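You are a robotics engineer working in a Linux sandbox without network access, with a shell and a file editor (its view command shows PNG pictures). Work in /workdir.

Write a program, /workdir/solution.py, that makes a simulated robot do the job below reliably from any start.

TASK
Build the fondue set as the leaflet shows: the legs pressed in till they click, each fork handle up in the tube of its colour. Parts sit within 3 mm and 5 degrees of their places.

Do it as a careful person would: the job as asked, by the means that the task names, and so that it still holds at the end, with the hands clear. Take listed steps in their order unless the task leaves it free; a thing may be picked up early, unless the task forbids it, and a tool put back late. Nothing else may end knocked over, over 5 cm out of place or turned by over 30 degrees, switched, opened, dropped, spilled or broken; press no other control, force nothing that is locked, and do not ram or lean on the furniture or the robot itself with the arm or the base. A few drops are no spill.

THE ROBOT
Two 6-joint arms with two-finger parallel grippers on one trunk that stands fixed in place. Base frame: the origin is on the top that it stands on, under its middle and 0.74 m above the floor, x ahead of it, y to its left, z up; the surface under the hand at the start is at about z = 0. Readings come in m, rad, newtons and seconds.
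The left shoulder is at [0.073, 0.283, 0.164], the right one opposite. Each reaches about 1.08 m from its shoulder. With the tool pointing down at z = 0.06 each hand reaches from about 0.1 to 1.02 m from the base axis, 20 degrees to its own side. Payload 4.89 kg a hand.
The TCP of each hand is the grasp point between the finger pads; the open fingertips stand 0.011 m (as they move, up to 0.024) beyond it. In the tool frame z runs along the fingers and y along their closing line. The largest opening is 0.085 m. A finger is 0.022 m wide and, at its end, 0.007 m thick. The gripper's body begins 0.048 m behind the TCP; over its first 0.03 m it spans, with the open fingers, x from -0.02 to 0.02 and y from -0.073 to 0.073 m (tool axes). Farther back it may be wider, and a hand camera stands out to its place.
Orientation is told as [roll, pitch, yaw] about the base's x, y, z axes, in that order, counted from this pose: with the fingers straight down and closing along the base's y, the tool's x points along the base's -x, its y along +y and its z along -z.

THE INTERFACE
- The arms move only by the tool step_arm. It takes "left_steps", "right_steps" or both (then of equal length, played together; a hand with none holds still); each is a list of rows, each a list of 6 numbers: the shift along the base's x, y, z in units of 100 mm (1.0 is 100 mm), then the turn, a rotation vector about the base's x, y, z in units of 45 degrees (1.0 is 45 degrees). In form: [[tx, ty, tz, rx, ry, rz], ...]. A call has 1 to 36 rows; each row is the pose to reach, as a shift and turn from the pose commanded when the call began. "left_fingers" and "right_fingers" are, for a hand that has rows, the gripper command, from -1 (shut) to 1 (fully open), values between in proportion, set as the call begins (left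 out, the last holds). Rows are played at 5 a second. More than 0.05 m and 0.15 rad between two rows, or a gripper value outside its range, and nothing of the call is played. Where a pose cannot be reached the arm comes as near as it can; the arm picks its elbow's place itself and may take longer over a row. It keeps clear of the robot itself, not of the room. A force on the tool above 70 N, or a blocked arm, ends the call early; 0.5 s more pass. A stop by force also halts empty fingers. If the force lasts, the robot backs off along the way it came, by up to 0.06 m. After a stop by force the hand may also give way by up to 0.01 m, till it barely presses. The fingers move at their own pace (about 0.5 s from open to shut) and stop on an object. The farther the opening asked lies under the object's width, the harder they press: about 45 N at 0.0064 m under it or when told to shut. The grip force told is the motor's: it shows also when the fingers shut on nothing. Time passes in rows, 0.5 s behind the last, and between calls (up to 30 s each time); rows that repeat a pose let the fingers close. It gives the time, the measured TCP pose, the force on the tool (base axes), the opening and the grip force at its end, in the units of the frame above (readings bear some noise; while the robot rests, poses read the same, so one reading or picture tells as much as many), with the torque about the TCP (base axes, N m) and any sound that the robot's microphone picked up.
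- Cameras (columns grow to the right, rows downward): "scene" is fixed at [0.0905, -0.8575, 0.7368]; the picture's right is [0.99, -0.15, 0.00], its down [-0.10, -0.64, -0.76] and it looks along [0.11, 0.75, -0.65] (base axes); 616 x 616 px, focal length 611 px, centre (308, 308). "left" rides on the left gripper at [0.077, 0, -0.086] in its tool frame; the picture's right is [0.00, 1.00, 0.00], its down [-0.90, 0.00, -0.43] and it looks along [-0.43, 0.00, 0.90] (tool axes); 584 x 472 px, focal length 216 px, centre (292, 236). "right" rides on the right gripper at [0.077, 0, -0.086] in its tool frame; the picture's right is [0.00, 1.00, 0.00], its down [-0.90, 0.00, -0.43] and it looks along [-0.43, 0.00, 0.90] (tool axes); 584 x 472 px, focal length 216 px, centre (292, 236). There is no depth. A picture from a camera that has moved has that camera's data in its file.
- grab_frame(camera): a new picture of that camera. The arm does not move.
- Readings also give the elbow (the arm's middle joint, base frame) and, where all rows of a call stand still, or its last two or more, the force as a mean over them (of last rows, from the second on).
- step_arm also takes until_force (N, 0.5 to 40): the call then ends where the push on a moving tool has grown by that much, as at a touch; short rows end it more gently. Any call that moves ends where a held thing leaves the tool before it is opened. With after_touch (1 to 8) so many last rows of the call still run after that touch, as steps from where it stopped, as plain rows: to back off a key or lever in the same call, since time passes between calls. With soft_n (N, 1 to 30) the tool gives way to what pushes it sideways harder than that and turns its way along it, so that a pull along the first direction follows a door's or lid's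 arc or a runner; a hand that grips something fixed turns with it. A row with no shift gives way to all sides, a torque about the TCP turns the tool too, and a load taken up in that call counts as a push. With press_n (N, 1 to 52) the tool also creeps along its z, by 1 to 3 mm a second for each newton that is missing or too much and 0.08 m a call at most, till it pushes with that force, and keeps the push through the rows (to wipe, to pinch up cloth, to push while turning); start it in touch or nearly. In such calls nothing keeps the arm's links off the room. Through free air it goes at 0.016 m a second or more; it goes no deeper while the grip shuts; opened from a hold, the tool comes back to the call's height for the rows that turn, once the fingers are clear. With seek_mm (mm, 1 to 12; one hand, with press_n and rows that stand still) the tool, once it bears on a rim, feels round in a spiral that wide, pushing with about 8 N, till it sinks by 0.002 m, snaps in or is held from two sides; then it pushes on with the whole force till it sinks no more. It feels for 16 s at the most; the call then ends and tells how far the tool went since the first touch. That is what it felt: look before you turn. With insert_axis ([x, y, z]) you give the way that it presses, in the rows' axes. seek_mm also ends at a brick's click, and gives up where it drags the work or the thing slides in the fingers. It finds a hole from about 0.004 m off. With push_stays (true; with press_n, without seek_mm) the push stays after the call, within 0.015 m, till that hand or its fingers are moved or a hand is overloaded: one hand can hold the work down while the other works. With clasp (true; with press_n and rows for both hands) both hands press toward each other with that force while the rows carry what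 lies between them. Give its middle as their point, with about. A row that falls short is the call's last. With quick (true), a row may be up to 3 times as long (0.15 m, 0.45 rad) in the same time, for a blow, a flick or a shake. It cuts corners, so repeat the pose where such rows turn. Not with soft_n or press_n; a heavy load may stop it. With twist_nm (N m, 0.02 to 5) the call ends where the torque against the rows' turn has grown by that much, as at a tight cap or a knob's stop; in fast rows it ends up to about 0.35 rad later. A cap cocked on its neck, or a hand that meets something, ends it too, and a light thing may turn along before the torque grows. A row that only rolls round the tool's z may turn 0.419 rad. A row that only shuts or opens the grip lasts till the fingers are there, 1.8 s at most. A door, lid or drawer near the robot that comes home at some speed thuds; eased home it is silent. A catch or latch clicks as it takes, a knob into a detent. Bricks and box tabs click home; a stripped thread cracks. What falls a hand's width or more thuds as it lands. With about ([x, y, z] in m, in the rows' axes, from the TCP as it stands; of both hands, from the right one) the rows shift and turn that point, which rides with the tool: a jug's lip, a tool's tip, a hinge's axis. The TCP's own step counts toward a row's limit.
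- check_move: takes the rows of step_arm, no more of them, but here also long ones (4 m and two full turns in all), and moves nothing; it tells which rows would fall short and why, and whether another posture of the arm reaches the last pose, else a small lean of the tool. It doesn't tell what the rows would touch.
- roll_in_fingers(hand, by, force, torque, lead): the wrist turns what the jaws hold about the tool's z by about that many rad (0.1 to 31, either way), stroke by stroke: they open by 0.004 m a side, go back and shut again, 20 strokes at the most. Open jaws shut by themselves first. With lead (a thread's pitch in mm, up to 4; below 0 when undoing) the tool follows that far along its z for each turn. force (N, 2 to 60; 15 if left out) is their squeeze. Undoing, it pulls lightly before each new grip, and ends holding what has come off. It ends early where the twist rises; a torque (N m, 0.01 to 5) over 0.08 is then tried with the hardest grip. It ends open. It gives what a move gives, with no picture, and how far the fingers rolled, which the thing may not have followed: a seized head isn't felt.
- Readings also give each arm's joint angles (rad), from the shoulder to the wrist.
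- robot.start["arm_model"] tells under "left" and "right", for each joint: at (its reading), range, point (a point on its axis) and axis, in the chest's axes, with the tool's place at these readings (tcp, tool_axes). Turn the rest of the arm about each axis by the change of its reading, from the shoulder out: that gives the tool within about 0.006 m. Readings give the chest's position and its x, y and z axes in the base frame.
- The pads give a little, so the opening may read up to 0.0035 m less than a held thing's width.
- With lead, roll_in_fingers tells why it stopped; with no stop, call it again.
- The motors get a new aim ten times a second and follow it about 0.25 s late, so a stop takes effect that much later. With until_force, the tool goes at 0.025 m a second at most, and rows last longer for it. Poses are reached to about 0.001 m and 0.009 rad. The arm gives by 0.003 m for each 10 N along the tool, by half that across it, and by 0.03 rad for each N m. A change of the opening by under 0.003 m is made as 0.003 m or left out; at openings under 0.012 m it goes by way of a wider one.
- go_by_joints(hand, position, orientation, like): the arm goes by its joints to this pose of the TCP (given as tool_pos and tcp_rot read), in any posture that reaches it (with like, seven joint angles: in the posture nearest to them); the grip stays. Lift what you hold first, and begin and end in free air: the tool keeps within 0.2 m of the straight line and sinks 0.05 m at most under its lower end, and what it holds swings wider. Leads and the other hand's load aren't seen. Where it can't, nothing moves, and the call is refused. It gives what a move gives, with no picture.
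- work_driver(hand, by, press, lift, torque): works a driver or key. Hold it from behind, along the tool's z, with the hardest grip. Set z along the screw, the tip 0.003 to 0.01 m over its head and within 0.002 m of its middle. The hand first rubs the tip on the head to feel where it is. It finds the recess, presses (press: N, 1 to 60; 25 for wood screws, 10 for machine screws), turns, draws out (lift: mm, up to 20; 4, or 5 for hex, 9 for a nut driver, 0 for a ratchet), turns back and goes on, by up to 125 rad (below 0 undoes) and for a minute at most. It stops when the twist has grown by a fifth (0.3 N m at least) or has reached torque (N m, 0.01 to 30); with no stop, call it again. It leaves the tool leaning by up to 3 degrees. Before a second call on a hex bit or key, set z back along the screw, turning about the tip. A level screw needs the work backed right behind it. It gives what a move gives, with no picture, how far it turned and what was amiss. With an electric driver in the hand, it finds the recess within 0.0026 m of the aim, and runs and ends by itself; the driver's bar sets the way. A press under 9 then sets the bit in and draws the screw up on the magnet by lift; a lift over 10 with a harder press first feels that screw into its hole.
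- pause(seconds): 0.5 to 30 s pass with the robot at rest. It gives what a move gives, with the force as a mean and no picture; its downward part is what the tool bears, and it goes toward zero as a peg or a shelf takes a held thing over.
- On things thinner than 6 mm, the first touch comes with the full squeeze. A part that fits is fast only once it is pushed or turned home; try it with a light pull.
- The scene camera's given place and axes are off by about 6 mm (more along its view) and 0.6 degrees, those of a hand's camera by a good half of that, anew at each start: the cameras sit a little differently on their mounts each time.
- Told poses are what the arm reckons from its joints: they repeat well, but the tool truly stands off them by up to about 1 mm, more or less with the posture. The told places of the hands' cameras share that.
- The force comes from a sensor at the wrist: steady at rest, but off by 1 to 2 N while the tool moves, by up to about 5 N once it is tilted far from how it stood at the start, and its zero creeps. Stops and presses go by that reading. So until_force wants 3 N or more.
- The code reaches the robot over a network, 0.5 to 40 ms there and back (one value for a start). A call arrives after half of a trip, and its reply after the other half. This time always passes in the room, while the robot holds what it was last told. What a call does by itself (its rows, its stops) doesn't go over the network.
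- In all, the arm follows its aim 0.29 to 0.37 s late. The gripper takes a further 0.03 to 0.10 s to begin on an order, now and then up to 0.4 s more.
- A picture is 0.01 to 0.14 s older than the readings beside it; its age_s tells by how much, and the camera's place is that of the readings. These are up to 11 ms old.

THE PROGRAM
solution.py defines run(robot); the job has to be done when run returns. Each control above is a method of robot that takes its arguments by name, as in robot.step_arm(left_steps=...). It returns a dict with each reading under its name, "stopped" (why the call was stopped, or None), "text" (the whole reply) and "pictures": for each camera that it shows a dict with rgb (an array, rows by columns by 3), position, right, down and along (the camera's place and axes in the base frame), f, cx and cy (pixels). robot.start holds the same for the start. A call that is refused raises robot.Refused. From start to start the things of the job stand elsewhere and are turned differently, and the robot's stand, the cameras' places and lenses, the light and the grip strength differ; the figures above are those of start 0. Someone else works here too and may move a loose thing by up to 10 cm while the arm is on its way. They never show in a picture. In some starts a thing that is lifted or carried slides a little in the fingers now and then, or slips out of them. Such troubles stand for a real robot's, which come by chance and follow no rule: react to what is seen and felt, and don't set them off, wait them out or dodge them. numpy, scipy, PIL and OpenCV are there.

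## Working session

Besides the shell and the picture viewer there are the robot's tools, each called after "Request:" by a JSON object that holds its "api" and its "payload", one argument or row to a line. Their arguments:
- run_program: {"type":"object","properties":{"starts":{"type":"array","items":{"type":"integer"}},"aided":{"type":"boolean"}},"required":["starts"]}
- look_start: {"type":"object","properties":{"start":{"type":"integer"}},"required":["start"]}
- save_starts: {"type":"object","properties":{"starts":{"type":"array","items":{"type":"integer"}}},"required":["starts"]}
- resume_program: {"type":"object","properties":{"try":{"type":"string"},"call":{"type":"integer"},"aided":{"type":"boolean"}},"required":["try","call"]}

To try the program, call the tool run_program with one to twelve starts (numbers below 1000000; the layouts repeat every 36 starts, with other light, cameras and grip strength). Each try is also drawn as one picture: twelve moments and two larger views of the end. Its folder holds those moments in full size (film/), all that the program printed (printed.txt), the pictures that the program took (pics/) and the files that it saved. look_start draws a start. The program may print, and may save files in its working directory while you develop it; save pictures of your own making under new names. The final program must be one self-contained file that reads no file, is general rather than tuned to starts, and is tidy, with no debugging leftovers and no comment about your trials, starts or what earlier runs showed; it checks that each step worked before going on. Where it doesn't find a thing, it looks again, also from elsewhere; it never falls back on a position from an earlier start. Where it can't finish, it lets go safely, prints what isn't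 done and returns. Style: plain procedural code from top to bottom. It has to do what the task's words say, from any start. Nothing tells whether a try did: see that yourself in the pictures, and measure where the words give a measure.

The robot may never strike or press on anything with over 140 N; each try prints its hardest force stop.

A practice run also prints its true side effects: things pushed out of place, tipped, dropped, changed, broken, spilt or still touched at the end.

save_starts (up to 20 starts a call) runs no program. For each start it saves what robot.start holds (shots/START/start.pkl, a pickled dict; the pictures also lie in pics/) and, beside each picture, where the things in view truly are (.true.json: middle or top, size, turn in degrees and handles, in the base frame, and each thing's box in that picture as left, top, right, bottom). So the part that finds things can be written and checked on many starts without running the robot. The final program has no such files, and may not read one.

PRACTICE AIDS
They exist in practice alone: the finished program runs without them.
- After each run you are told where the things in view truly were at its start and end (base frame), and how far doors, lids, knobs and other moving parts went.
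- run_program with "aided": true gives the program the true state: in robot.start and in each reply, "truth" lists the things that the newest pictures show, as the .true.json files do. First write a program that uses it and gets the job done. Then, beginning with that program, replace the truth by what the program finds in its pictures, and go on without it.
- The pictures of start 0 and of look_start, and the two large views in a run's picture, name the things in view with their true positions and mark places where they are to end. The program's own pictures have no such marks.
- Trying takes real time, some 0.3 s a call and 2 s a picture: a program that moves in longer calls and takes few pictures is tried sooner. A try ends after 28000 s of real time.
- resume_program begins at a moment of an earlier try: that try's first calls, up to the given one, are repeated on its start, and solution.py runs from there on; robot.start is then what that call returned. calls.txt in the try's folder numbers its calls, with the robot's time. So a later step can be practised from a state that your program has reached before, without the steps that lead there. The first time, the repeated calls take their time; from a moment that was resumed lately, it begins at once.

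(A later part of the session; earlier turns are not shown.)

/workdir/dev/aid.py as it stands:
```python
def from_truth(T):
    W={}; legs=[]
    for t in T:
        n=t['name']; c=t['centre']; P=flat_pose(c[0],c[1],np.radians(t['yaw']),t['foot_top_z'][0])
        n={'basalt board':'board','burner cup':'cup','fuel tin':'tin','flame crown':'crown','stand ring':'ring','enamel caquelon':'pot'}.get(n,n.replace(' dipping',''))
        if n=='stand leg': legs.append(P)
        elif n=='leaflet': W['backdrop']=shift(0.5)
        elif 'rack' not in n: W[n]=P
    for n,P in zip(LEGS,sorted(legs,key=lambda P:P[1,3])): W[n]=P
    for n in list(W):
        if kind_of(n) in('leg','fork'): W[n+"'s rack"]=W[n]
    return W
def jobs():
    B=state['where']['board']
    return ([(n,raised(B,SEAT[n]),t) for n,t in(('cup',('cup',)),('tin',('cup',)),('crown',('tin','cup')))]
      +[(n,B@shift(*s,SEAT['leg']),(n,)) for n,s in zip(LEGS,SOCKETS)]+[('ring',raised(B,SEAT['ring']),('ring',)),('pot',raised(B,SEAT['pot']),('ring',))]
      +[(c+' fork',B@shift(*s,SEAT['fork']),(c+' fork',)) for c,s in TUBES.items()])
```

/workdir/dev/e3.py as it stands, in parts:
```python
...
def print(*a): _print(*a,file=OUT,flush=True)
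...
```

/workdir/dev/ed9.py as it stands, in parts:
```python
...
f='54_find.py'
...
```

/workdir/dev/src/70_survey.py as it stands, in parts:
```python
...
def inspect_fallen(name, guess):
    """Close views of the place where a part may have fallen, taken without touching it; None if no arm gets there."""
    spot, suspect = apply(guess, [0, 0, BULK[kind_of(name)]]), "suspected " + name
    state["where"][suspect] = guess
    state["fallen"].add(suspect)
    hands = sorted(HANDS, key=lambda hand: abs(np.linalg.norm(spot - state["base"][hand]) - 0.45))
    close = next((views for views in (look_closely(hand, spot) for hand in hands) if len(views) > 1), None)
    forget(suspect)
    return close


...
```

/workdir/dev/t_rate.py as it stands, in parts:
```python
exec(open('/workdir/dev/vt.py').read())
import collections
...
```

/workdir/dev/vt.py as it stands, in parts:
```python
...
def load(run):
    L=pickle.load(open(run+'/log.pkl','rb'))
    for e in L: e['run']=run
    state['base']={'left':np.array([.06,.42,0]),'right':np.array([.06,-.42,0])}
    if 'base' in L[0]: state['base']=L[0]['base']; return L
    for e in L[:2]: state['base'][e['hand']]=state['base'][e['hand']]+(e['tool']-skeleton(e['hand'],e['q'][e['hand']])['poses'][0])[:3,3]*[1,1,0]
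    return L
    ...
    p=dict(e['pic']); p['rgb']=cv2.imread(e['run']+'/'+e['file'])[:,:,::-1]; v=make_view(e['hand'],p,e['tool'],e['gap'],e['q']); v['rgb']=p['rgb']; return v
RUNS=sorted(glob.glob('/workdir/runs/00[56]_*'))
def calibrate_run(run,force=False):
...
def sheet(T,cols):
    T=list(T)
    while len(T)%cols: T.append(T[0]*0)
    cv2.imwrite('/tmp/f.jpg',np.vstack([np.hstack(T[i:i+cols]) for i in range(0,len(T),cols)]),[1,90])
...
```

Request:
{"api": "run_program", "payload": {
  "starts": [3,4,10,12,13,15],
  "aided": true
}}

```text
start 3: the program ran to its end; ended at 1080 s after 456 calls; force stops 0; side effects: none; picture: runs/038_start3/film.png
truly, at the start (base frame, m): basalt board middle [0.365, -0.033, 0.036], turned -9.0 degrees; burner cup middle [0.114, -0.275, 0.012], turned -7.0 degrees; fuel tin middle [0.405, -0.2, 0.016], turned -130.0 degrees; flame crown middle [0.211, -0.439, 0.009], turned -133.0 degrees; stand ring middle [0.321, 0.207, 0.005], turned -83.0 degrees; enamel caquelon middle [0.414, -0.358, 0.035], turned 78.0 degrees; green dipping fork middle [0.275, 0.452, 0.101], turned -121.0 degrees; blue dipping fork middle [0.322, 0.424, 0.101], turned -121.0 degrees; yellow dipping fork middle [0.369, 0.396, 0.101], turned -121.0 degrees; red dipping fork middle [0.417, 0.368, 0.101], turned -121.0 degrees; stand leg middle [0.156, 0.213, 0.057], turned 80.0 degrees; stand leg middle [0.146, 0.159, 0.057], turned 80.0 degrees; leaflet middle [0.627, -0.056, 0.133], turned -91.0 degrees; fork rack middle [0.346, 0.41, 0.016], turned -31.0 degrees; leg rack middle [0.156, 0.213, 0.016], turned -100.0 degrees
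truly, at the end (base frame, m): basalt board middle [0.365, -0.033, 0.036], turned -9.0 degrees; burner cup middle [0.114, -0.275, 0.012], turned -7.0 degrees; fuel tin middle [0.405, -0.2, 0.016], turned -130.0 degrees; flame crown middle [0.211, -0.439, 0.009], turned -133.0 degrees; stand ring middle [0.365, -0.034, 0.109], turned -129.0 degrees; enamel caquelon middle [0.365, -0.033, 0.137], turned 171.0 degrees; green dipping fork middle [0.271, 0.051, 0.109], turned 4.0 degrees; blue dipping fork middle [0.458, -0.125, 0.109], turned 166.0 degrees; yellow dipping fork middle [0.485, 0.021, 0.109], turned 29.0 degrees; red dipping fork middle [0.25, -0.088, 0.109], turned 171.0 degrees; stand leg middle [0.416, -0.075, 0.065], turned 41.0 degrees; stand leg middle [0.303, -0.056, 0.065], turned 71.0 degrees; leg rack middle [0.155, 0.213, 0.016], turned -100.0 degrees
Not done; these parts are not in place: green fork, blue fork, yellow fork

start 4: the program ran to its end; ended at 800 s after 350 calls; force stops 0; side effects: none; picture: runs/038_start4/film.png
truly, at the start (base frame, m): basalt board middle [0.345, 0.065, 0.036], turned -92.0 degrees; burner cup middle [0.057, -0.181, 0.012], turned 34.0 degrees; fuel tin middle [0.13, 0.026, 0.016], turned -143.0 degrees; flame crown middle [0.114, -0.281, 0.009], turned -173.0 degrees; stand ring middle [0.329, 0.353, 0.005], turned -52.0 degrees; enamel caquelon middle [0.362, -0.194, 0.035], turned 75.0 degrees; green dipping fork middle [0.282, 0.517, 0.101], turned -94.0 degrees; blue dipping fork middle [0.337, 0.513, 0.101], turned -94.0 degrees; yellow dipping fork middle [0.391, 0.51, 0.101], turned -94.0 degrees; red dipping fork middle [0.446, 0.506, 0.101], turned -94.0 degrees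; stand leg middle [0.163, 0.259, 0.057], turned 92.0 degrees; stand leg middle [0.165, 0.204, 0.057], turned 92.0 degrees; stand leg middle [0.167, 0.149, 0.057], turned 92.0 degrees; leaflet middle [0.648, 0.165, 0.133], turned -87.0 degrees; leg rack middle [0.165, 0.204, 0.016], turned -88.0 degrees; fork rack middle [0.364, 0.511, 0.016], turned -4.0 degrees
truly, at the end (base frame, m): basalt board middle [0.345, 0.065, 0.036], turned -92.0 degrees; burner cup middle [0.057, -0.181, 0.012], turned 34.0 degrees; fuel tin middle [0.13, 0.026, 0.016], turned -143.0 degrees; flame crown middle [0.114, -0.281, 0.009], turned -173.0 degrees; enamel caquelon middle [0.345, 0.064, 0.137], turned 88.0 degrees; green dipping fork middle [0.42, 0.166, 0.109], turned -167.0 degrees; blue dipping fork middle [0.273, -0.035, 0.109], turned 169.0 degrees; yellow dipping fork middle [0.416, -0.04, 0.109], turned 15.0 degrees; red dipping fork middle [0.279, 0.175, 0.109], turned 44.0 degrees; leg rack middle [0.164, 0.204, 0.016], turned -88.0 degrees
Not done; these parts are not in place: red fork, blue fork

start 10: the program ran to its end; ended at 702 s after 329 calls; force stops 0; side effects: none; picture: runs/038_start10/film.png
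truly, at the start (base frame, m): basalt board middle [0.392, 0.065, 0.036], turned -108.0 degrees; fuel tin middle [0.234, -0.186, 0.016], turned 64.0 degrees; flame crown middle [0.237, -0.302, 0.009], turned -142.0 degrees; stand ring middle [0.413, 0.323, 0.005], turned 77.0 degrees; enamel caquelon middle [0.421, -0.195, 0.035], turned -99.0 degrees; green dipping fork middle [0.181, 0.505, 0.101], turned -92.0 degrees; blue dipping fork middle [0.236, 0.502, 0.101], turned -92.0 degrees; yellow dipping fork middle [0.291, 0.5, 0.101], turned -92.0 degrees; red dipping fork middle [0.346, 0.498, 0.101], turned -92.0 degrees; stand leg middle [0.156, 0.311, 0.057], turned 121.0 degrees; stand leg middle [0.185, 0.264, 0.057], turned 121.0 degrees; stand leg middle [0.213, 0.216, 0.057], turned 121.0 degrees; leaflet middle [0.652, 0.106, 0.133], turned -91.0 degrees; leg rack middle [0.185, 0.264, 0.016], turned -59.0 degrees
truly, at the end (base frame, m): basalt board middle [0.392, 0.065, 0.036], turned -108.0 degrees; burner cup middle [0.12, 0.017, 0.012], turned 91.0 degrees; fuel tin middle [0.234, -0.186, 0.016], turned 64.0 degrees; flame crown middle [0.237, -0.302, 0.009], turned -142.0 degrees; stand ring middle [0.392, 0.066, 0.109], turned 12.0 degrees; enamel caquelon middle [0.393, 0.065, 0.137], turned -107.0 degrees; green dipping fork middle [0.495, 0.14, 0.109], turned 107.0 degrees; blue dipping fork middle [0.292, -0.008, 0.109], turned 20.0 degrees; yellow dipping fork middle [0.433, -0.058, 0.109], turned -173.0 degrees; red dipping fork middle [0.356, 0.187, 0.109], turned -160.0 degrees; stand leg middle [0.343, 0.021, 0.065], turned 58.0 degrees; stand leg middle [0.378, 0.13, 0.065], turned 88.0 degrees; leg rack middle [0.185, 0.264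, 0.016], turned -59.0 degrees; leaflet middle [0.652, 0.106, 0.133], turned -91.0 degrees
Not done; these parts are not in place: blue fork, yellow fork

start 12: the program ran to its end; ended at 2710 s after 776 calls; force stops 0; side effects: none; picture: runs/038_start12/film.png
truly, at the start (base frame, m): basalt board middle [0.323, 0.174, 0.036], turned 2.0 degrees; burner cup middle [0.306, -0.209, 0.012], turned -136.0 degrees; fuel tin middle [0.285, -0.097, 0.016], turned 33.0 degrees; flame crown middle [0.083, -0.079, 0.009], turned 163.0 degrees; stand ring middle [0.425, 0.397, 0.005], turned -71.0 degrees; enamel caquelon middle [0.427, -0.063, 0.035], turned -90.0 degrees; green dipping fork middle [0.168, 0.565, 0.101], turned -77.0 degrees; blue dipping fork middle [0.221, 0.578, 0.101], turned -77.0 degrees; yellow dipping fork middle [0.275, 0.59, 0.101], turned -77.0 degrees; red dipping fork middle [0.328, 0.603, 0.101], turned -77.0 degrees; stand leg middle [0.209, 0.456, 0.057], turned 97.0 degrees; stand leg middle [0.215, 0.401, 0.057], turned 97.0 degrees; stand leg middle [0.222, 0.346, 0.057], turned 97.0 degrees; leaflet middle [0.652, 0.23, 0.133], turned -88.0 degrees; fork rack middle [0.248, 0.584, 0.016], turned 13.0 degrees; leg rack middle [0.215, 0.401, 0.016], turned -83.0 degrees
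truly, at the end (base frame, m): basalt board middle [0.323, 0.174, 0.036], turned 2.0 degrees; burner cup middle [0.306, -0.209, 0.012], turned -136.0 degrees; fuel tin middle [0.285, -0.097, 0.016], turned 33.0 degrees; flame crown middle [0.083, -0.079, 0.009], turned 163.0 degrees; stand ring middle [0.324, 0.174, 0.109], turned -118.0 degrees; enamel caquelon middle [0.323, 0.174, 0.137], turned 2.0 degrees; green dipping fork middle [0.219, 0.244, 0.109], turned -37.0 degrees; blue dipping fork middle [0.434, 0.108, 0.109], turned 28.0 degrees; yellow dipping fork middle [0.426, 0.245, 0.109], turned -53.0 degrees; red dipping fork middle [0.368, 0.258, 0.023], turned -179.0 degrees; fork rack middle [0.248, 0.584, 0.016], turned 13.0 degrees; leg rack middle [0.216, 0.401, 0.016], turned -83.0 degrees
EXCEPTION RuntimeError('cap')

start 13: the program ran to its end; ended at 1446 s after 527 calls; force stops 0; side effects: none; picture: runs/038_start13/film.png
truly, at the start (base frame, m): basalt board middle [0.256, -0.051, 0.036], turned 90.0 degrees; burner cup middle [0.452, 0.004, 0.012], turned -16.0 degrees; fuel tin middle [0.2, -0.519, 0.016], turned -121.0 degrees; flame crown middle [0.136, -0.308, 0.009], turned -141.0 degrees; stand ring middle [0.429, 0.196, 0.005], turned -7.0 degrees; enamel caquelon middle [0.384, -0.352, 0.035], turned 55.0 degrees; green dipping fork middle [0.255, 0.429, 0.101], turned -116.0 degrees; blue dipping fork middle [0.305, 0.405, 0.101], turned -116.0 degrees; yellow dipping fork middle [0.354, 0.381, 0.101], turned -116.0 degrees; red dipping fork middle [0.404, 0.357, 0.101], turned -116.0 degrees; stand leg middle [0.252, 0.23, 0.057], turned 99.0 degrees; stand leg middle [0.261, 0.175, 0.057],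 turned 99.0 degrees; stand leg middle [0.269, 0.121, 0.057], turned 99.0 degrees; leaflet middle [0.633, -0.095, 0.133], turned -90.0 degrees; fork rack middle [0.33, 0.393, 0.016], turned -26.0 degrees
truly, at the end (base frame, m): basalt board middle [0.256, -0.05, 0.036], turned 90.0 degrees; burner cup middle [0.452, 0.004, 0.012], turned -15.0 degrees; fuel tin middle [0.2, -0.519, 0.016], turned -121.0 degrees; flame crown middle [0.136, -0.308, 0.009], turned -141.0 degrees; stand ring middle [0.256, -0.05, 0.109], turned -30.0 degrees; enamel caquelon middle [0.256, -0.05, 0.137], turned 89.0 degrees; green dipping fork middle [0.53, -0.052, 0.007], turned 0.0 degrees; blue dipping fork middle [0.325, 0.057, 0.109], turned 133.0 degrees; yellow dipping fork middle [0.188, 0.054, 0.109], turned -166.0 degrees; red dipping fork middle [0.332, -0.155, 0.109], turned 144.0 degrees; stand leg middle [0.19, -0.05, 0.065], turned 68.0 degrees; leg rack middle [0.261, 0.175, 0.016], turned -81.0 degrees; leaflet middle [0.633, -0.095, 0.133], turned -90.0 degrees
Not done; these parts are not in place: red fork, green fork, yellow fork

start 15: the program ran to its end; ended at 934 s after 390 calls; force stops 0; side effects: none; picture: runs/038_start15/film.png
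truly, at the start (base frame, m): basalt board middle [0.377, -0.154, 0.036], turned -77.0 degrees; burner cup middle [0.189, -0.21, 0.012], turned -89.0 degrees; fuel tin middle [0.202, -0.082, 0.016], turned 26.0 degrees; flame crown middle [0.112, -0.246, 0.009], turned -6.0 degrees; stand ring middle [0.393, 0.111, 0.005], turned -70.0 degrees; enamel caquelon middle [0.181, -0.6, 0.035], turned -162.0 degrees; green dipping fork middle [0.302, 0.335, 0.101], turned -114.0 degrees; blue dipping fork middle [0.353, 0.313, 0.101], turned -114.0 degrees; yellow dipping fork middle [0.403, 0.29, 0.101], turned -114.0 degrees; red dipping fork middle [0.453, 0.268, 0.101], turned -114.0 degrees; stand leg middle [0.248, 0.167, 0.057], turned 86.0 degrees; stand leg middle [0.244, 0.112, 0.057], turned 86.0 degrees; stand leg middle [0.241, 0.057, 0.057], turned 86.0 degrees; leaflet middle [0.619, -0.099, 0.133], turned -89.0 degrees; fork rack middle [0.378, 0.301, 0.016], turned -24.0 degrees
truly, at the end (base frame, m): basalt board middle [0.377, -0.154, 0.036], turned -77.0 degrees; burner cup middle [0.189, -0.21, 0.012], turned -89.0 degrees; fuel tin middle [0.202, -0.082, 0.016], turned 26.0 degrees; flame crown middle [0.112, -0.246, 0.009], turned -6.0 degrees; stand ring middle [0.377, -0.154, 0.109], turned -77.0 degrees; enamel caquelon middle [0.377, -0.154, 0.137], turned -77.0 degrees; green dipping fork middle [0.424, -0.031, 0.109], turned -170.0 degrees; blue dipping fork middle [0.334, -0.27, 0.109], turned -15.0 degrees; yellow dipping fork middle [0.474, -0.237, 0.109], turned -66.0 degrees; red dipping fork middle [0.285, -0.071, 0.109], turned 62.0 degrees; stand leg middle [0.332, -0.105, 0.065], turned 54.0 degrees; fork rack middle [0.377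, 0.301, 0.016], turned -24.0 degrees; leg rack middle [0.244, 0.112, 0.016], turned -94.0 degrees
Not done; these parts are not in place: red fork, green fork, blue fork, yellow fork
```

```bash
cd /workdir && python3 dev/s.py 38 | cut -c1-1100; cat > /tmp/t7.py <<'E'
import sys
exec(open('/workdir/dev/vt.py').read())
T=[]
for a in sys.argv[1:]:
    r,n=a.split(':'); n+=' fork'; L=load('/workdir/runs/'+r)
    I=[i for i,e in enumerate(L) if 'suspected '+n in e['where']][:3]
    for i in I:
        e=L[i]; im=cv2.imread(e['run']+'/'+e['file'])[:400]; cv2.putText(im,f'{r[4:]} {n} v{i}',(4,16),0,.6,(255,0,255),2); T.append(cv2.resize(im,None,fx=.72,fy=.72))
sheet(T,3)
E
OPENBLAS_NUM_THREADS=1 python3 /tmp/t7.py 038_start12:red 038_start13:green
```

```text
3 n=456 t=1080.3 cpu 138.4 S@1 r|fir:r|thi:r|sec:l|rin:l|pot:r|yel:l thud DROPc@210 FAIL@197 S@217 r i0.81 stopover|yel:l90 STOP@247 FAIL@244 stopover FAIL@255 S@272 r|yel:l46|blu:l DROPc@335 FAIL@322|gre:l12 thud DROPc@375 thud FAIL@362|gre:l none@385 none@387 FAIL@383 S@390 r i0.45 stopover|gre:l90 FAIL@418 S@433 r i0.47|gre:l46 STOP@464 FAIL@461 STOP@474 FAIL@471 STOP@484 FAIL@481 stopover|gre:l90 STOP@495 FAIL@492 stopover FAIL@503 S@520 r|gre:l46|red:l DROPc@580 FAIL@567 
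    FINAL cup 348.7/0 tin 171.7/0 cro 434.2/0 rin 1.0/0 caq 0.0/0/y0 gre 3.9/3 blu 4.5/3 yel 5.1/4 red 0.3/0 Not done; these parts are not in place: green fork, blue fork, yellow fork
4 n=350 t=800.1 cpu 99.29 S@1 r|fir:r|thi:r|sec:r|rin:l|pot:r STOP@170 none@171 FAIL@167 S@176 r|pot:l|yel:l thud DROPc@240 thud FAIL@227 S@247 r i0.83|yel:l62 err-3.5,-4.4@300|gre:l DROPc@317 FAIL@304|blu:l DROPc@357 FAIL@343|red:l thud DROPc@396 thud FAIL@383 S@403 r i0.84|red:r62 err3.3,0.7@455 
    FINAL cup 378.8/0 tin 218.5/0 cro 416.0/0 rin 1.4/0 caq 1.0/0/y0 gre 1.6/0 blu 4.4/3 yel 3.7/3 red 3.4/2 tub 1107.9/0 Not done; these parts are not in place: red fork, blue fork
10 n=329 t=702.0 cpu 96.80 S@1 r|fir:l|thi:r|sec:r|rin:l|pot:r|yel:l thud DROPc@216 FAIL@202|gre:l24 thud DROPc@255 thud FAIL@242|gre:l none@265 none@267 FAIL@263 S@270 r i0.75|gre:l46|blu:l12 thud DROPc@337 FAIL@324|blu:l none@347 none@349 FAIL@345 S@352 r i0.80|blu:l46|red:l thud DROPc@417 FAIL@404 
    FINAL cup 276.2/0 tin 296.6/0 cro 398.4/0 rin 1.0/0 caq 1.0/0/y1 gre 3.3/3 blu 4.7/3 yel 5.0/3 red 0.1/1 sto 1100.3/0 Not done; these parts are not in place: blue fork, yellow fork
12 n=775 t=2710.0 cpu 901.8 S@1 r|thi:l24|sec:r|fir:r|rin:l|pot:l|blu:l thud DROPc@209 thud FAIL@196 S@216 r i0.84 stopover|blu:l90 FAIL@242 S@259 r|blu:l46|yel:l thud DROPc@321 thud FAIL@308 S@328 r i0.81|yel:l46|red:l thud DROPc@395 FAIL@382 S@402 r i0.13 i0.17 i0.13 r i0.07 i0.09 i0.13 r i0.23 i0.24 r i0.27 i0.24 i0.23|gre:l12 thud DROPc@527 FAIL@514|gre:l none@537 none@539 FAIL@535 S@542 r i0.19 i0.15 i0.73 r i0.18 i0.18 r i0.24 i0.25 i0.22 r i0.24 i0.24 stopover|gre:r90 FAIL@670 S@689 r r i0.03 i0.08 i0.16 r i0.23 i0.26 i0.23 r i0.24 i0.26 i0.25|gre:r46 S@838 r nostop S@858 r stopover Traceback (most recent call last):@876 
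    FINAL cup 383.4/0 tin 273.7/0 cro 348.7/0 rin 1.0/0 caq 0.0/0/y0 gre 3.8/3 blu 4.2/3 yel 4.7/3 red 217.3/90 tub 1115.5/0 sto 1109.8/0 EXCEPTION RuntimeError('cap')
13 n=527 t=1446.1 cpu 221.3 S@1 r|thi:l|fir:l|sec:l seek@125|rin:l|pot:r|blu:l thud DROPc@207 FAIL@194 S@214 r i0.69|blu:r46 err-7.4,-110.3@243 err-7.2,-109.9@246 thud none@267 t|blu:r none@273 none@275 FAIL@271 S@278 r i0.77 stopover|blu:r90 FAIL@306 S@324 r|blu:r46|yel:l thud DROPc@389 FAIL@376 none@399 none@401 FAIL@397 S@404 r i0.74 stopover thud|yel:r105 none@433 FAIL@432 S@436 r i0.70 stopover|yel:r75 FAIL@465 S@483 r|yel:r46|red:l thud DROPc@546 thud FAIL@533 S@553 r i0.83|red:r46|gre:l12 thud DROPc@623 FAIL@610 S@630 r i0.58 nostop S@652 r nostop S@669 r nostop 
    FINAL cup 203.3/0 tin 472.3/0 cro 284.5/0 rin 0.0/0 caq 0.0/0/y-1 gre 361.0/90 blu 3.6/2 yel 4.1/3 red 4.0/3 Not done; these parts are not in place: red fork, green fork, yellow fork
15 n=390 t=934.1 cpu 129.4 S@1 r|fir:r|sec:r|thi:r|rin:r|pot:r|gre:l DROPc@209 FAIL@196|yel:l thud DROPc@248 short@250 short@252 FAIL@235|yel:r none@261 none@263 FAIL@259 S@266 r i0.83|yel:r46|red:l thud DROPc@335 thud FAIL@322 none@345 none@347 FAIL@343 S@350 r i0.81|red:l62|blu:l thud DROPc@417 FAIL@404 S@424 r i0.77 stopover|blu:r90 FAIL@449 S@467 r|blu:r46 err-2.9,1.4@510 
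    FINAL cup 196.2/0 tin 189.2/0 cro 280.5/0 rin 0.0/0 caq 0.0/0/y0 gre 4.5/2 blu 4.3/3 yel 4.5/3 red 3.6/3 Not done; these parts are not in place: red fork, green fork, blue fork, yellow fork
```

View /tmp/f.jpg

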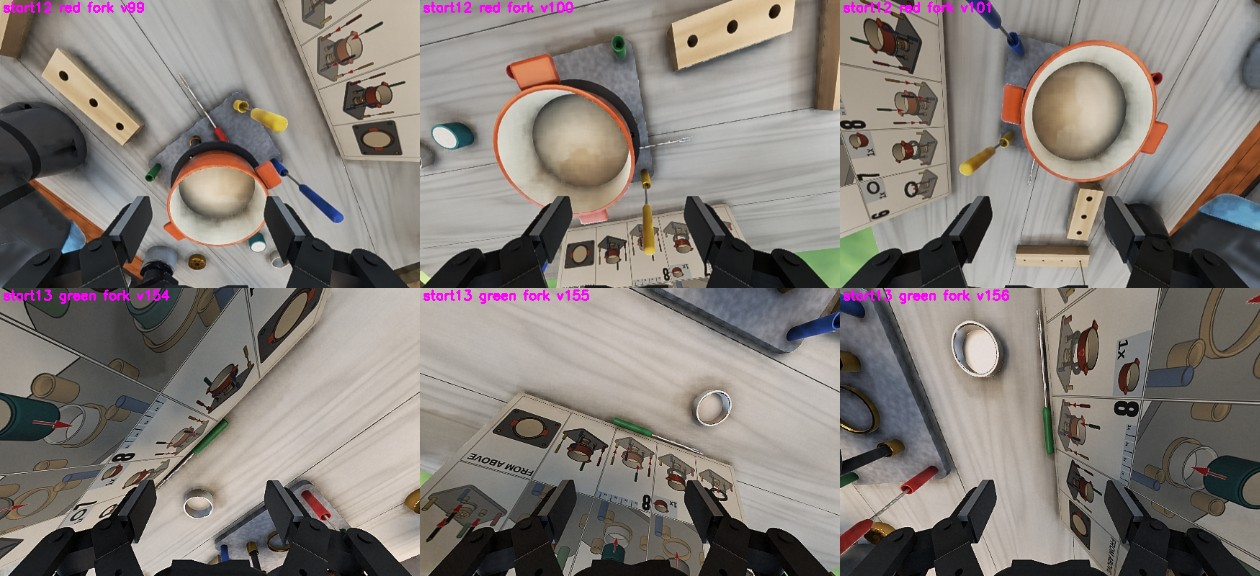

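```bash
cd /workdir; ls; ls dev | head -100; wc -l solution.py dev/solution_v7_tidy.py; cat dev/build.sh; cat dev/n.sh
```

```text
__pycache__
dev
pics
runs
shots
solution.py
start0
aid.py
base.py
build.sh
burner.py
crops.py
debug.py
diff_test.py
drop.py
e1.py
e10.py
e11.py
e12.py
e13.py
e14.py
e15.py
e17.py
e18.py
e2.py
e3.py
e4.py
e5.py
e6.py
e7.py
e8.py
e9.py
ed.py
ed8.py
ed9.py
ends.py
ends.txt
layouts.py
lint.py
measure.py
mk_resume.py
n.sh
pl.py
rs_pot.py
s.py
show.py
sim.py
sim2.py
solution_v7_tidy.py
src
src_009
src_010
src_017
src_023
src_025
src_031
src_036
src_pre_tidy
src_v7
t_rate.py
tidy1.py
tidy2.py
vt.py
why.py
  2036 solution.py
  1805 dev/solution_v7_tidy.py
  3841 total
#!/bin/sh
cd /workdir
if [ -z "$1" ]; then cat dev/src/*.py > solution.py
elif [ "$1" = debug ]; then cat dev/src/*.py dev/debug.py > solution.py
else cat dev/src/*.py "$1" dev/debug.py > solution.py; fi
python3 -m py_compile solution.py && wc -l solution.py
#!/bin/sh
# n.sh RUN START from to : notes, compact
sed -n "${3:-1},${4:-9999}p" /workdir/runs/$(printf %03d $(expr $1 + 0))_start$2/notes.txt | grep -v "look_round\|draw_back\|  find [^b]" | sed 's/{[a-z]*_fingers:[-0-9.]*}//; s/{until_force:[0-9]*}//; s/ (left hand)//; s/ (right hand)//; s/: the force on the tool changed.*//; s/ tilt 0$//; s/^ *//; s/, / /g' | cut -c1-${W:-170}
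```

```bash
cd /workdir; W=170 sh dev/n.sh 38 4 150 185
```

```text
held_pose ring v33 score 0.76 -> 0.87 SLID [0.146 -0.542 -0.089] <343.4 64.8 143.4 y-92.4 l0.4> ERR -0.6 -1.2 -0.6 yaw -0.4
board v33 True score 0.37 share 0.26 ERR -0.9 -1.9 -0.3 yaw -0.3
#119 put:1743 l t=229.8 p=[0.31 0.0071 0.1438] F=[0.6 -0.3 -1.5] g=0.0196  
held_pose ring v34 score 0.84 -> 0.84  <344.8 62.6 118.1 y-92.4 l0.2> ERR -0.2 -1.4 0.1 yaw -0.4
board v34 True score 0.40 share 0.28 ERR -0.9 -1.9 -0.3 yaw -0.3
#121 put:1743 l t=231.2 p=[0.31 0.0071 0.1439] F=[0.7 -0.5 -1.6] g=0.0196  
#122 lower:1711 l t=233.8 p=[0.3095 0.0071 0.1304] F=[0.5 -0.4 -1.4] g=0.0196  ['stopped in row 10
lower [ring left <309.4 7.5 129.7 y147.7 l179.6>] -> True  
put [ring left <0.7 65.8 25.9 y-120.2 l179.9>] -> True  
#123 let_go:1603 l t=235.5 p=[0.3095 0.0071 0.1304] F=[0.6 -0.2 0.7] g=0.0399  
#124 rise:501 l t=237.2 p=[0.3095 0.0081 0.1999] F=[0.2 0.0 -0.6] g=0.0399  
board v35 True score 0.52 share 0.39 ERR -0.9 -2.1 -0.3 yaw -0.3
locate ring v35 score 0.83 <343.9 62.6 104.0 y-92.2 l0.0> ERR -0.1 -1.4 -0.0 yaw -0.2
check_place [ring v35] -> True  
<<< install  -> True  (1.3s)
#126 attempt:1859 l t=242.2 p=[0.4386 0.4839 0.3601] F=[0.2 -0.8 0.5] g=0.0399  
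#127 attempt:1859 r t=246.5 p=[0.3292 -0.1339 0.1537] F=[-0.5 0.0 0.4] g=0.0299  
>>> install [pot right <45.8 45.8 64.1 y135.0 l180.0> None]
locate pot v36 score 0.78 <360.7 -192.9 0.0 y74.6 l0.0> ERR -1.3 1.1 0.0 yaw -0.4
#129 grip:1644 r t=247.7 p=[0.3289 -0.1365 0.1442] F=[-0.3 0.1 -0.1] g=0.0299  
#130 grip:1645 r t=250.9 p=[0.3293 -0.1361 0.0933] F=[-0.5 -0.1 1.2] g=0.0299  ['stopped in row 14: the force on the tool change']
locate pot v37 None
#132 let_go:1603 r t=252.7 p=[0.3285 -0.1359 0.0936] F=[0.3 -0.1 0.3] g=0.0299  
#133 rise:501 r t=254.3 p=[0.3281 -0.1359 0.1628] F=[0.2 0.0 -0.3] g=0.0299  
grip [pot right <45.8 45.8 64.1 y135.0 l180.0> v36] -> None  
<<< install  -> False  
>>> survey [[pot]]
find board [0.4619 <344.1 62.9 0.0 y-92.3 l0.0>]
```

```bash
cd /workdir; W=200 sh dev/n.sh 38 4 185 215; ls runs/038_start4 runs/038_start4/pics | head -80; cat dev/src/80_work.py
```

```text
find board [0.4619 <344.1 62.9 0.0 y-92.3 l0.0>]
find blue fork [0.6707 <336.0 512.0 8.0 y0.0 l0.0>]
find_things [[v38 v39 v40 v41 v42 v43]] -> []  (1.6s)
<<< survey  -> None  (2.7s)
#148 attempt:1859 r t=289.3 p=[0.4256 -0.6887 0.4198] F=[-0.1 0.4 -0.4] g=0.0852  
#149 attempt:1859 r t=293.2 p=[0.0541 -0.9571 0.4205] F=[0.2 0.5 -0.1] g=0.0852  
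#150 attempt:1859 l t=296.7 p=[0.3872 -0.0535 0.3597] F=[0.7 -0.4 -0.3] g=0.0304  
#151 attempt:1859 l t=300.1 p=[0.2208 -0.2131 0.1543] F=[0.0 -0.2 0.8] g=0.0304  
>>> install [pot left <-36.0 53.9 64.1 y33.8 l180.0> None]
locate pot v44 score 0.78 <281.8 -196.8 0.0 y73.3 l0.0> ERR -1.2 -1.8 -0.0 yaw -0.7
#153 grip:1644 l t=301.3 p=[0.2198 -0.2153 0.1441] F=[0.2 -0.1 0.1] g=0.0304  
#154 grip:1645 l t=305.8 p=[0.22 -0.2156 0.0637] F=[0.1 -0.3 0.4] g=0.0304  
locate pot v45 score 0.60 <282.0 -196.3 0.0 y73.3 l0.0> ERR -1.0 -1.3 0.0 yaw -0.7
#156 grip:1655 l t=307.9 p=[0.2203 -0.2158 0.0653] F=[0.3 -0.1 3.2] g=0.0036  
locate pot v46 score 0.57 <280.6 -197.1 0.0 y73.3 l0.0> ERR -0.4 -1.1 -1.0 yaw -0.7 tilt 1
grip [pot left <-36.0 53.9 64.1 y33.8 l180.0> v44] -> <0.2 62.4 66.0 y34.0 l179.3>  
#158 lift_out:1684 l t=310.2 p=[0.2196 -0.2155 0.154] F=[0.6 -0.1 -2.6] g=0.0032  
lift_out [pot left] -> True  
#159 carry:1703 l t=313.0 p=[0.2899 0.0301 0.2269] F=[0.0 -0.4 -2.9] g=0.0032  
held_pose pot v47 score 0.04 -> 0.70 SLID [-2.326 -0.874 -5.138] <341.1 62.0 156.1 y87.7 l2.4> ERR -1.7 -1.3 0.1 yaw -0.3 tilt 2
board v47 True score 0.42 share 0.32 ERR -0.7 -2.0 -0.3 yaw -0.3
#161 put:1743 l t=315.9 p=[0.2905 0.0296 0.1865] F=[0.3 -0.2 -3.1] g=0.0032  
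held_pose pot v48 score 0.69 -> 0.69  <343.8 62.7 117.8 y87.7 l0.4> ERR -1.0 -1.2 -0.2 yaw -0.3
board v48 True score 0.38 share 0.32 ERR -0.8 -1.9 -0.3 yaw -0.3
runs/038_start4:
calls.txt
film
film.png
log.pkl
notes.txt
pics
printed.txt
solution.py
v000.png
v001.png
v002.png
v003.png
v004.png
v005.png
v006.png
v007.png
v008.png
v009.png
v010.png
v011.png
v012.png
v013.png
v014.png
v015.png
v016.png
v017.png
v018.png
v019.png
v020.png
v021.png
v022.png
v023.png
v024.png
v025.png
v026.png
v027.png
v028.png
v029.png
v030.png
v031.png
v032.png
v033.png
v034.png
v035.png
v036.png
v037.png
v038.png
v039.png
v040.png
v041.png
v042.png
v043.png
v044.png
v045.png
v046.png
v047.png
v048.png
v049.png
v050.png
v051.png
v052.png
v053.png
v054.png
v055.png
v056.png
v057.png
v058.png
v059.png
v060.png
v061.png
v062.png
v063.png
v064.png
v065.png
v066.png
v067.png
v068.png
v069.png
v070.png
# ---------------------------------------------------------------- taking a part and putting it in its place

# The height over its seat at which a part is still clear of what takes it.
ENTRY = {"cup": 0.012, "tin": 0.024, "crown": 0.016, "leg": 0.024, "ring": 0.014, "pot": 0.016, "fork": 0.060}
DOWN = [0, 0, -1]
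# A fork stands on so small a foot that it often tips against its tube's rim when it is let go.
FORK_PLACINGS = 20


def place_of(name):
    """A part's place in the board's frame."""
    kind = kind_of(name)
    spot = SOCKETS[LEGS.index(name)] if kind == "leg" else TUBES[name.split()[0]] if kind == "fork" else (0, 0)
    return shift(*spot, SEAT[kind])


def target_of(name):
    """Where to put a part; tin and crown go halfway toward the part that takes them."""
    holder = state["aboard"].get({"tin": "cup", "crown": "tin"}.get(name), np.eye(4))
    return state["where"]["board"] @ shift(*holder[:2, 3] / 2) @ place_of(name)


def note_aboard(name, pose):
    state["where"][name], state["aboard"][name] = pose, inverse(state["where"]["board"]) @ pose
    state["fallen"].discard(name)


def holding(hand):
    return abs(gap_of(hand) - state["width"]) < 0.0035


def let_go(name, hand):
    set_fingers(hand, GRIP[kind_of(name)][1])
    state["held"] = ()
    rise(hand, 0.07, step=0.02, rest=1)


def lose(name, hand):
    """Opens the hand, takes it up and notes that a part which isn't on the board has to be looked for."""
    if state["held"]:
        state["slipped"][kind_of(name)] = state["aim"][hand]
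    let_go(name, hand)
    if name not in state["aboard"]:
        forget(name)
        state["lost"] = True


def note_missing(name, hand):
    """Notes that a part isn't where it was thought to be; if that was on the board, it has fallen."""
    state["missed"][name].append(state["where"][name])
    if name in state["aboard"]:
        state["slipped"][kind_of(name)] = state["aim"][hand]
    state["lost"] = True
    forget(name)


def between_pads(in_tool):
    """A rod's pose in the tool frame once the pads have pressed it flat between them."""
    axis = in_tool[:3, 2]
    pose = small_pose([0, 0, 0, *np.cross(axis, unit(axis * [1, 0, 1]))]) @ shift(*-in_tool[:3, 3]) @ in_tool
    return shift(in_tool[0, 3], 0, in_tool[2, 3]) @ pose


def grip(name, hand, grasp, view):
    """Takes hold of the part that the hand is above and sets it upright; gives its pose in the tool frame, or None."""
    kind, where = kind_of(name), state["where"]
    planned, pose = stance(name, where[name]), locate(name, [view], where[name], any_turn=True)
    if pose is None:
        return note_missing(name, hand)
    where[name] = pose
    if np.linalg.norm(turn_between(stance(name, pose), planned)) > 0.15:
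        return None
    pick = stance(name, pose) @ grasp
    straight(hand, raised(pick, GRIP[kind][4] - 0.01))
    arrived = straight(hand, pick, step=0.005, rest=2, until_force=8)
    if not arrived and name in state["fallen"] and tool_pose(hand)[2, 3] < pick[2, 3] + 0.003:
        arrived = rise(hand, 0.001, rest=2)
    seen = locate(name, [view, look(hand)], pose)
    if seen is None or np.linalg.norm((stance(name, seen) @ grasp - pick)[:2, 3]) > 0.005:
        state["missed"][name].append(pose)
        return lose(name, hand)
    where[name] = seen
    if not arrived:
        return let_go(name, hand)
    set_fingers(hand, 0.0)
    state["width"] = width_at(name, grasp)
    if not holding(hand):
        note_missing(name, hand)
        return let_go(name, hand)
    view, tool, outline = look(hand), tool_pose(hand), "round pot" if name == "pot" else full_outline(name, seen)
    pose = tool @ between_pads(inverse(tool) @ seen) if name in RODS else locate(name, [view], seen, 0.006)
    if pose is None:
        return lose(name, hand)
    state["held outline"] = OUTLINES[outline]
    if name in RODS:
        state["held outline"] = as_seen(view, OUTLINES[outline if lying(pose) else "held " + outline], pose)
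    in_tool, state["held"] = inverse(tool) @ pose, (name,)
    where[name] = pose if name in state["fallen"] else stance(name, pose)
    if name in RODS:
        straight(hand, where[name] @ inverse(in_tool), step=0.002, rest=2)
    return in_tool


def lift_out(name, hand):
    """Lifts the gripped part; tells whether it came free and is still in the hand."""
    kind, pick = kind_of(name), state["aim"][hand]
    free, clear = True, drawn_out(name, pick)
    if apart(clear, pick) > 0:
        free = all(straight(hand, raised(pose, 0.01), step=0.004, until_force=6) for pose in (pick, clear))
    free = free and (name not in RODS or straight(hand, raised(clear, 0.03), step=0.004, until_force=6))
    if not free and holding(hand) and name in LEGS and name in state["aboard"]:
        state["done"].add(name)
    if free:
        straight(hand, raised(clear, GRIP[kind][4]), step=0.015, rest=1)
    if not holding(hand):
        return lose(name, hand)
    if free and in_rack(name):
        free = agreement(look(hand), OUTLINES[kind + " hole"], state["where"][name], 0.4 * NEARBY)[0].max() > 0.3
    if not free:
        straight(hand, pick, step=0.004, until_force=6)
        if name not in state["fallen"]:
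            return let_go(name, hand)
        state["missed"][name].append(state["where"][name])
        return lose(name, hand)
    state["aboard"].pop(name, None)
    return True


def carry(name, hand, in_tool, target):
    """Takes the held part to above the target; gives how it is turned against the target, or None."""
    for _, release in best_release(hand, name, in_tool, target)[:12:3]:
        above = raised(release, GRIP[kind_of(name)][5])
        if holding(hand) and travel(hand, [above, release], load=(name, in_tool)):
            return inverse(target) @ release @ in_tool
    return None


def lower(name, hand, release):
    """Lowers the held part onto its seat, feeling round if it lands on a rim; tells whether it got there."""
    low_enough = release[2, 3] + (0.5 if name in FORKS else 0.35) * ENTRY[kind_of(name)]
    straight(hand, raised(release, -0.016), step=0.002, until_force=5)
    if holding(hand) and tool_pose(hand)[2, 3] > low_enough:
        play(hand, [state["aim"][hand]] * 2, press_n=8, seek_mm=4, insert_axis=DOWN)
        rise(hand, 0.002)
        straight(hand, shift(*state["aim"][hand][:2, 3] - release[:2, 3], -0.016) @ release, step=0.002, until_force=5)
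    return tool_pose(hand)[2, 3] < low_enough and holding(hand)


def set_down(name, hand, in_tool, spot):
    """Sets the held part down at this spot, or else where the hand is; it will have to be looked at again."""
    spin = carry(name, hand, in_tool, spot)
    if spin is None and holding(hand):
        rise(hand, -0.4, step=0.01, until_force=5)
    arrived = spin is not None and lower(name, hand, spot @ spin @ inverse(in_tool))
    lose(name, hand)
    if arrived:
        note_landed(name, spot)


def put(name, hand, in_tool):
    """Brings the held part onto its seat and keeps hold of it; tells whether that worked. If not, it is put back."""
    kind = kind_of(name)
    # A rod may have swung between the pads, which the camera hardly shows, so further tries aim a little aside.
    for aside in np.array([0.0, 0.005, -0.005]) * (name in RODS):
        spin = carry(name, hand, in_tool, target_of(name))
        if spin is None:
            break
        for _ in range(2):
            view, tool = look(hand), tool_pose(hand)
            in_tool = held_pose(name, view, tool, in_tool)
            in_place = locate_board(view, (name, tool @ in_tool))
            release = shift(*aside * np.cross(UP, tool[:3, 1])) @ target_of(name) @ spin @ inverse(in_tool)
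            if not in_place or not straight(hand, raised(release, ENTRY[kind]), step=0.005, rest=1, until_force=6):
                break
        else:
            if lower(name, hand, release):
                return True
        if not holding(hand):
            break
        rise(hand, max(raised(release, GRIP[kind][5])[2, 3] - state["aim"][hand][2, 3], 0.01), step=0.01)
        if not in_place:
            score, board = find_board([masked(look(hand), [part_shape(name, tool_pose(hand) @ in_tool)])])
            if score < LEAST_RATING["board"]:
                break
            set_board(board)
    if not holding(hand) and apart(state["aim"][hand] @ in_tool, target_of(name)) < 0.06:
        # A part that slips just above its place often falls into it; the next attempt looks there first.
        note_aboard(name, target_of(name))
    set_down(name, hand, in_tool, stance(name, state["where"][name]))
    return False


def press_home(name, hand, clicks):
    """Presses a leg into its socket with the shut fingers on its point; tells whether it clicked."""
    if state["clicks"] == clicks:
        set_fingers(hand, 0.024)
        tool = state["aim"][hand].copy()
        clear = 0.005 + 0.011 * np.sin(lean_of(tool))
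        tool[:3, 3] = apply(target_of(name), [0, 0, SIZE["leg"][1] + clear]) - fingertip_reach(0.0) * tool[:3, 2]
        straight(hand, tool, step=0.015)
        set_fingers(hand, 0.0)
        rise(hand, -clear - 0.006, step=0.002, until_force=6)
    for force in (20, 35, 50):
        if state["clicks"] == clicks:
            play(hand, [state["aim"][hand]] * 3, press_n=force, insert_axis=DOWN)
    rise(hand, 0.0001)
    return state["clicks"] > clicks


def offset_of(name):
    """How far the middle of a part on the board is from where it belongs."""
    middle = shift(z=SIZE[kind_of(name)][1] / 2)
    return apart(state["aboard"][name] @ middle, place_of(name) @ middle)


def check_place(name, view):
    """Looks whether a part on the board stands in its place, and notes where it is."""
    pose = locate(name, [view], state["where"][name], any_turn=True) if locate_board(view) else None
    # A fork that lies across its tube can look somewhat like one that stands in it.
    if pose is None or name in FORKS and score_of(view, name, pose) < 0.37:
        return False
    note_aboard(name, pose)
    askew = abs(wrapped(yaw_of(state["aboard"][name]), PERIOD[name])) if name in PERIOD else 0.0
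    # A fork that won't stay upright is left resting against its tube's rim in the end.
    limit = 0.0025 if name not in FORKS else 0.002 if state["placings"].count(name) < FORK_PLACINGS else 0.007
    return offset_of(name) < limit and askew < 0.05


def install(name, hand, grasp, stopover):
    """One attempt at a part, with the hand above it; tells whether the part is in its place now."""
    view = look(hand)
    if name in state["aboard"] and name not in LEGS and check_place(name, view):
        return True
    state["tried"][name].append((hand, state["aim"][hand]))
    in_tool, clicks = grip(name, hand, grasp, view), state["clicks"]
    in_tube = name in FORKS and name in state["aboard"]
    if in_tool is None or not (in_tube or lift_out(name, hand)):
        return False
    if stopover is not None:
        set_down(name, hand, in_tool, stopover)
        return False
    if not (in_tube or put(name, hand, in_tool)):
        return False
    note_aboard(name, target_of(name))
    state["placings"].append(name)
    if name in FORKS:
        state["tried"][name].clear()
    # The fingers can't press a leg from a steep slant; it is gripped anew for that.
    can_press = -state["aim"][hand][2, 2] > 0.78
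    clicked = name in LEGS and (state["clicks"] > clicks or can_press) and press_home(name, hand, clicks)
    let_go(name, hand)
    return clicked if name in LEGS else check_place(name, look(hand))
```

```bash
cd /workdir; cat /tmp/t1.py; python3 /tmp/t1.py runs/038_start4 "fondue pot" 2>&1 | head -30; python3 /tmp/t1.py runs/038_start4 "pot" 2>&1 | head -30
```

```text
import sys
exec(open('/workdir/dev/vt.py').read())
L=load('/workdir/runs/'+sys.argv[1])
last=None
for i,e in enumerate(L):
    for t in e['truth']:
        if t['name']==sys.argv[2]:
            s=(np.round(t['centre'],3).tolist(),round(t['yaw']),t['tilt'])
            if s!=last: print(i,e['call'],e['tag'],s); last=s
Traceback (most recent call last):
  File "/tmp/t1.py", line 3, in <module>
    L=load('/workdir/runs/'+sys.argv[1])
  File "<string>", line 7, in load
FileNotFoundError: [Errno 2] No such file or directory: '/workdir/runs/runs/038_start4/log.pkl'
Traceback (most recent call last):
  File "/tmp/t1.py", line 3, in <module>
    L=load('/workdir/runs/'+sys.argv[1])
  File "<string>", line 7, in load
FileNotFoundError: [Errno 2] No such file or directory: '/workdir/runs/runs/038_start4/log.pkl'
```

```bash
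cd /workdir; python3 -c "
from PIL import Image
ims=[Image.open('runs/038_start4/v%03d.png'%i).convert('RGB') for i in (36,37)]
W=sum(i.width for i in ims); o=Image.new('RGB',(W,ims[0].height))
x=0
for i in ims: o.paste(i,(x,0)); x+=i.width
o.save('/tmp/f.jpg',quality=88)"
```

```text
(no output)
```

View /tmp/f.jpg

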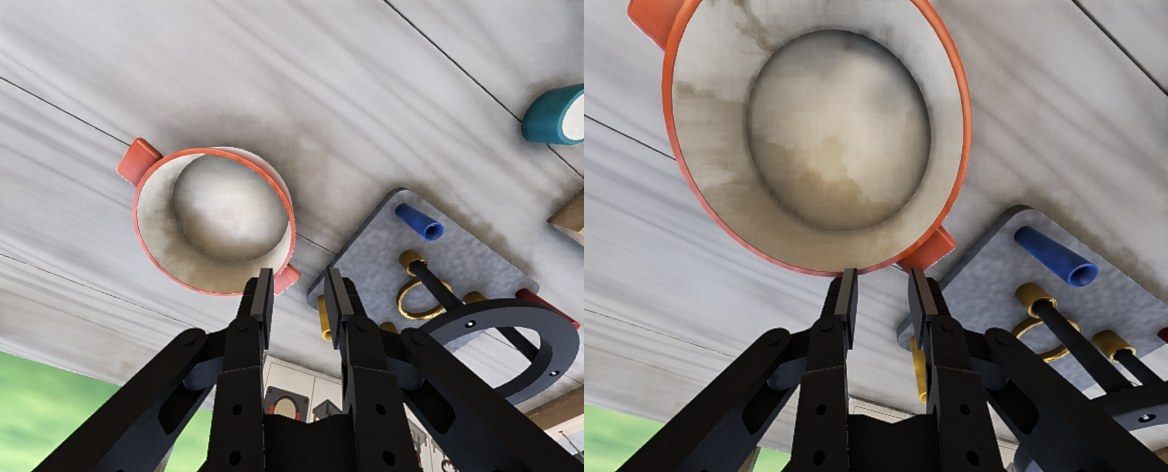

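```bash
cd /workdir; python3 - <<'E'
exec(open('/workdir/dev/vt.py').read())
L=load('/workdir/runs/038_start4')
print({t['name'] for e in L for t in e['truth']})
E
python3 /tmp/t1.py 038_start4 "fondue pot" 2>&1 | head -30; python3 /tmp/t1.py 038_start4 "pot" 2>&1 | head -30
```

```text
{'stand ring', 'stand leg', 'burner cup', 'flame crown', 'red dipping fork', 'basalt board', 'fork rack', 'leg rack', 'green dipping fork', 'fuel tin', 'yellow dipping fork', 'enamel caquelon', 'blue dipping fork', 'leaflet', 'nectar tube'}
```

```bash
cd /workdir; python3 /tmp/t1.py 038_start4 "enamel caquelon" 2>&1 | head -30
```

```text
0 4 look_round:1468  ([0.362, -0.194, 0.035], 75, 0)
37 131 grip:1648 pot ([0.283, -0.195, 0.035], 74, 0)
46 157 grip:1660 pot ([0.281, -0.196, 0.036], 74, 1)
47 160 put:1739 pot ([0.344, 0.064, 0.191], 88, 2)
48 162 put:1739 pot ([0.345, 0.064, 0.153], 88, 0)
49 167 install:1822 pot ([0.345, 0.064, 0.137], 88, 0)
```

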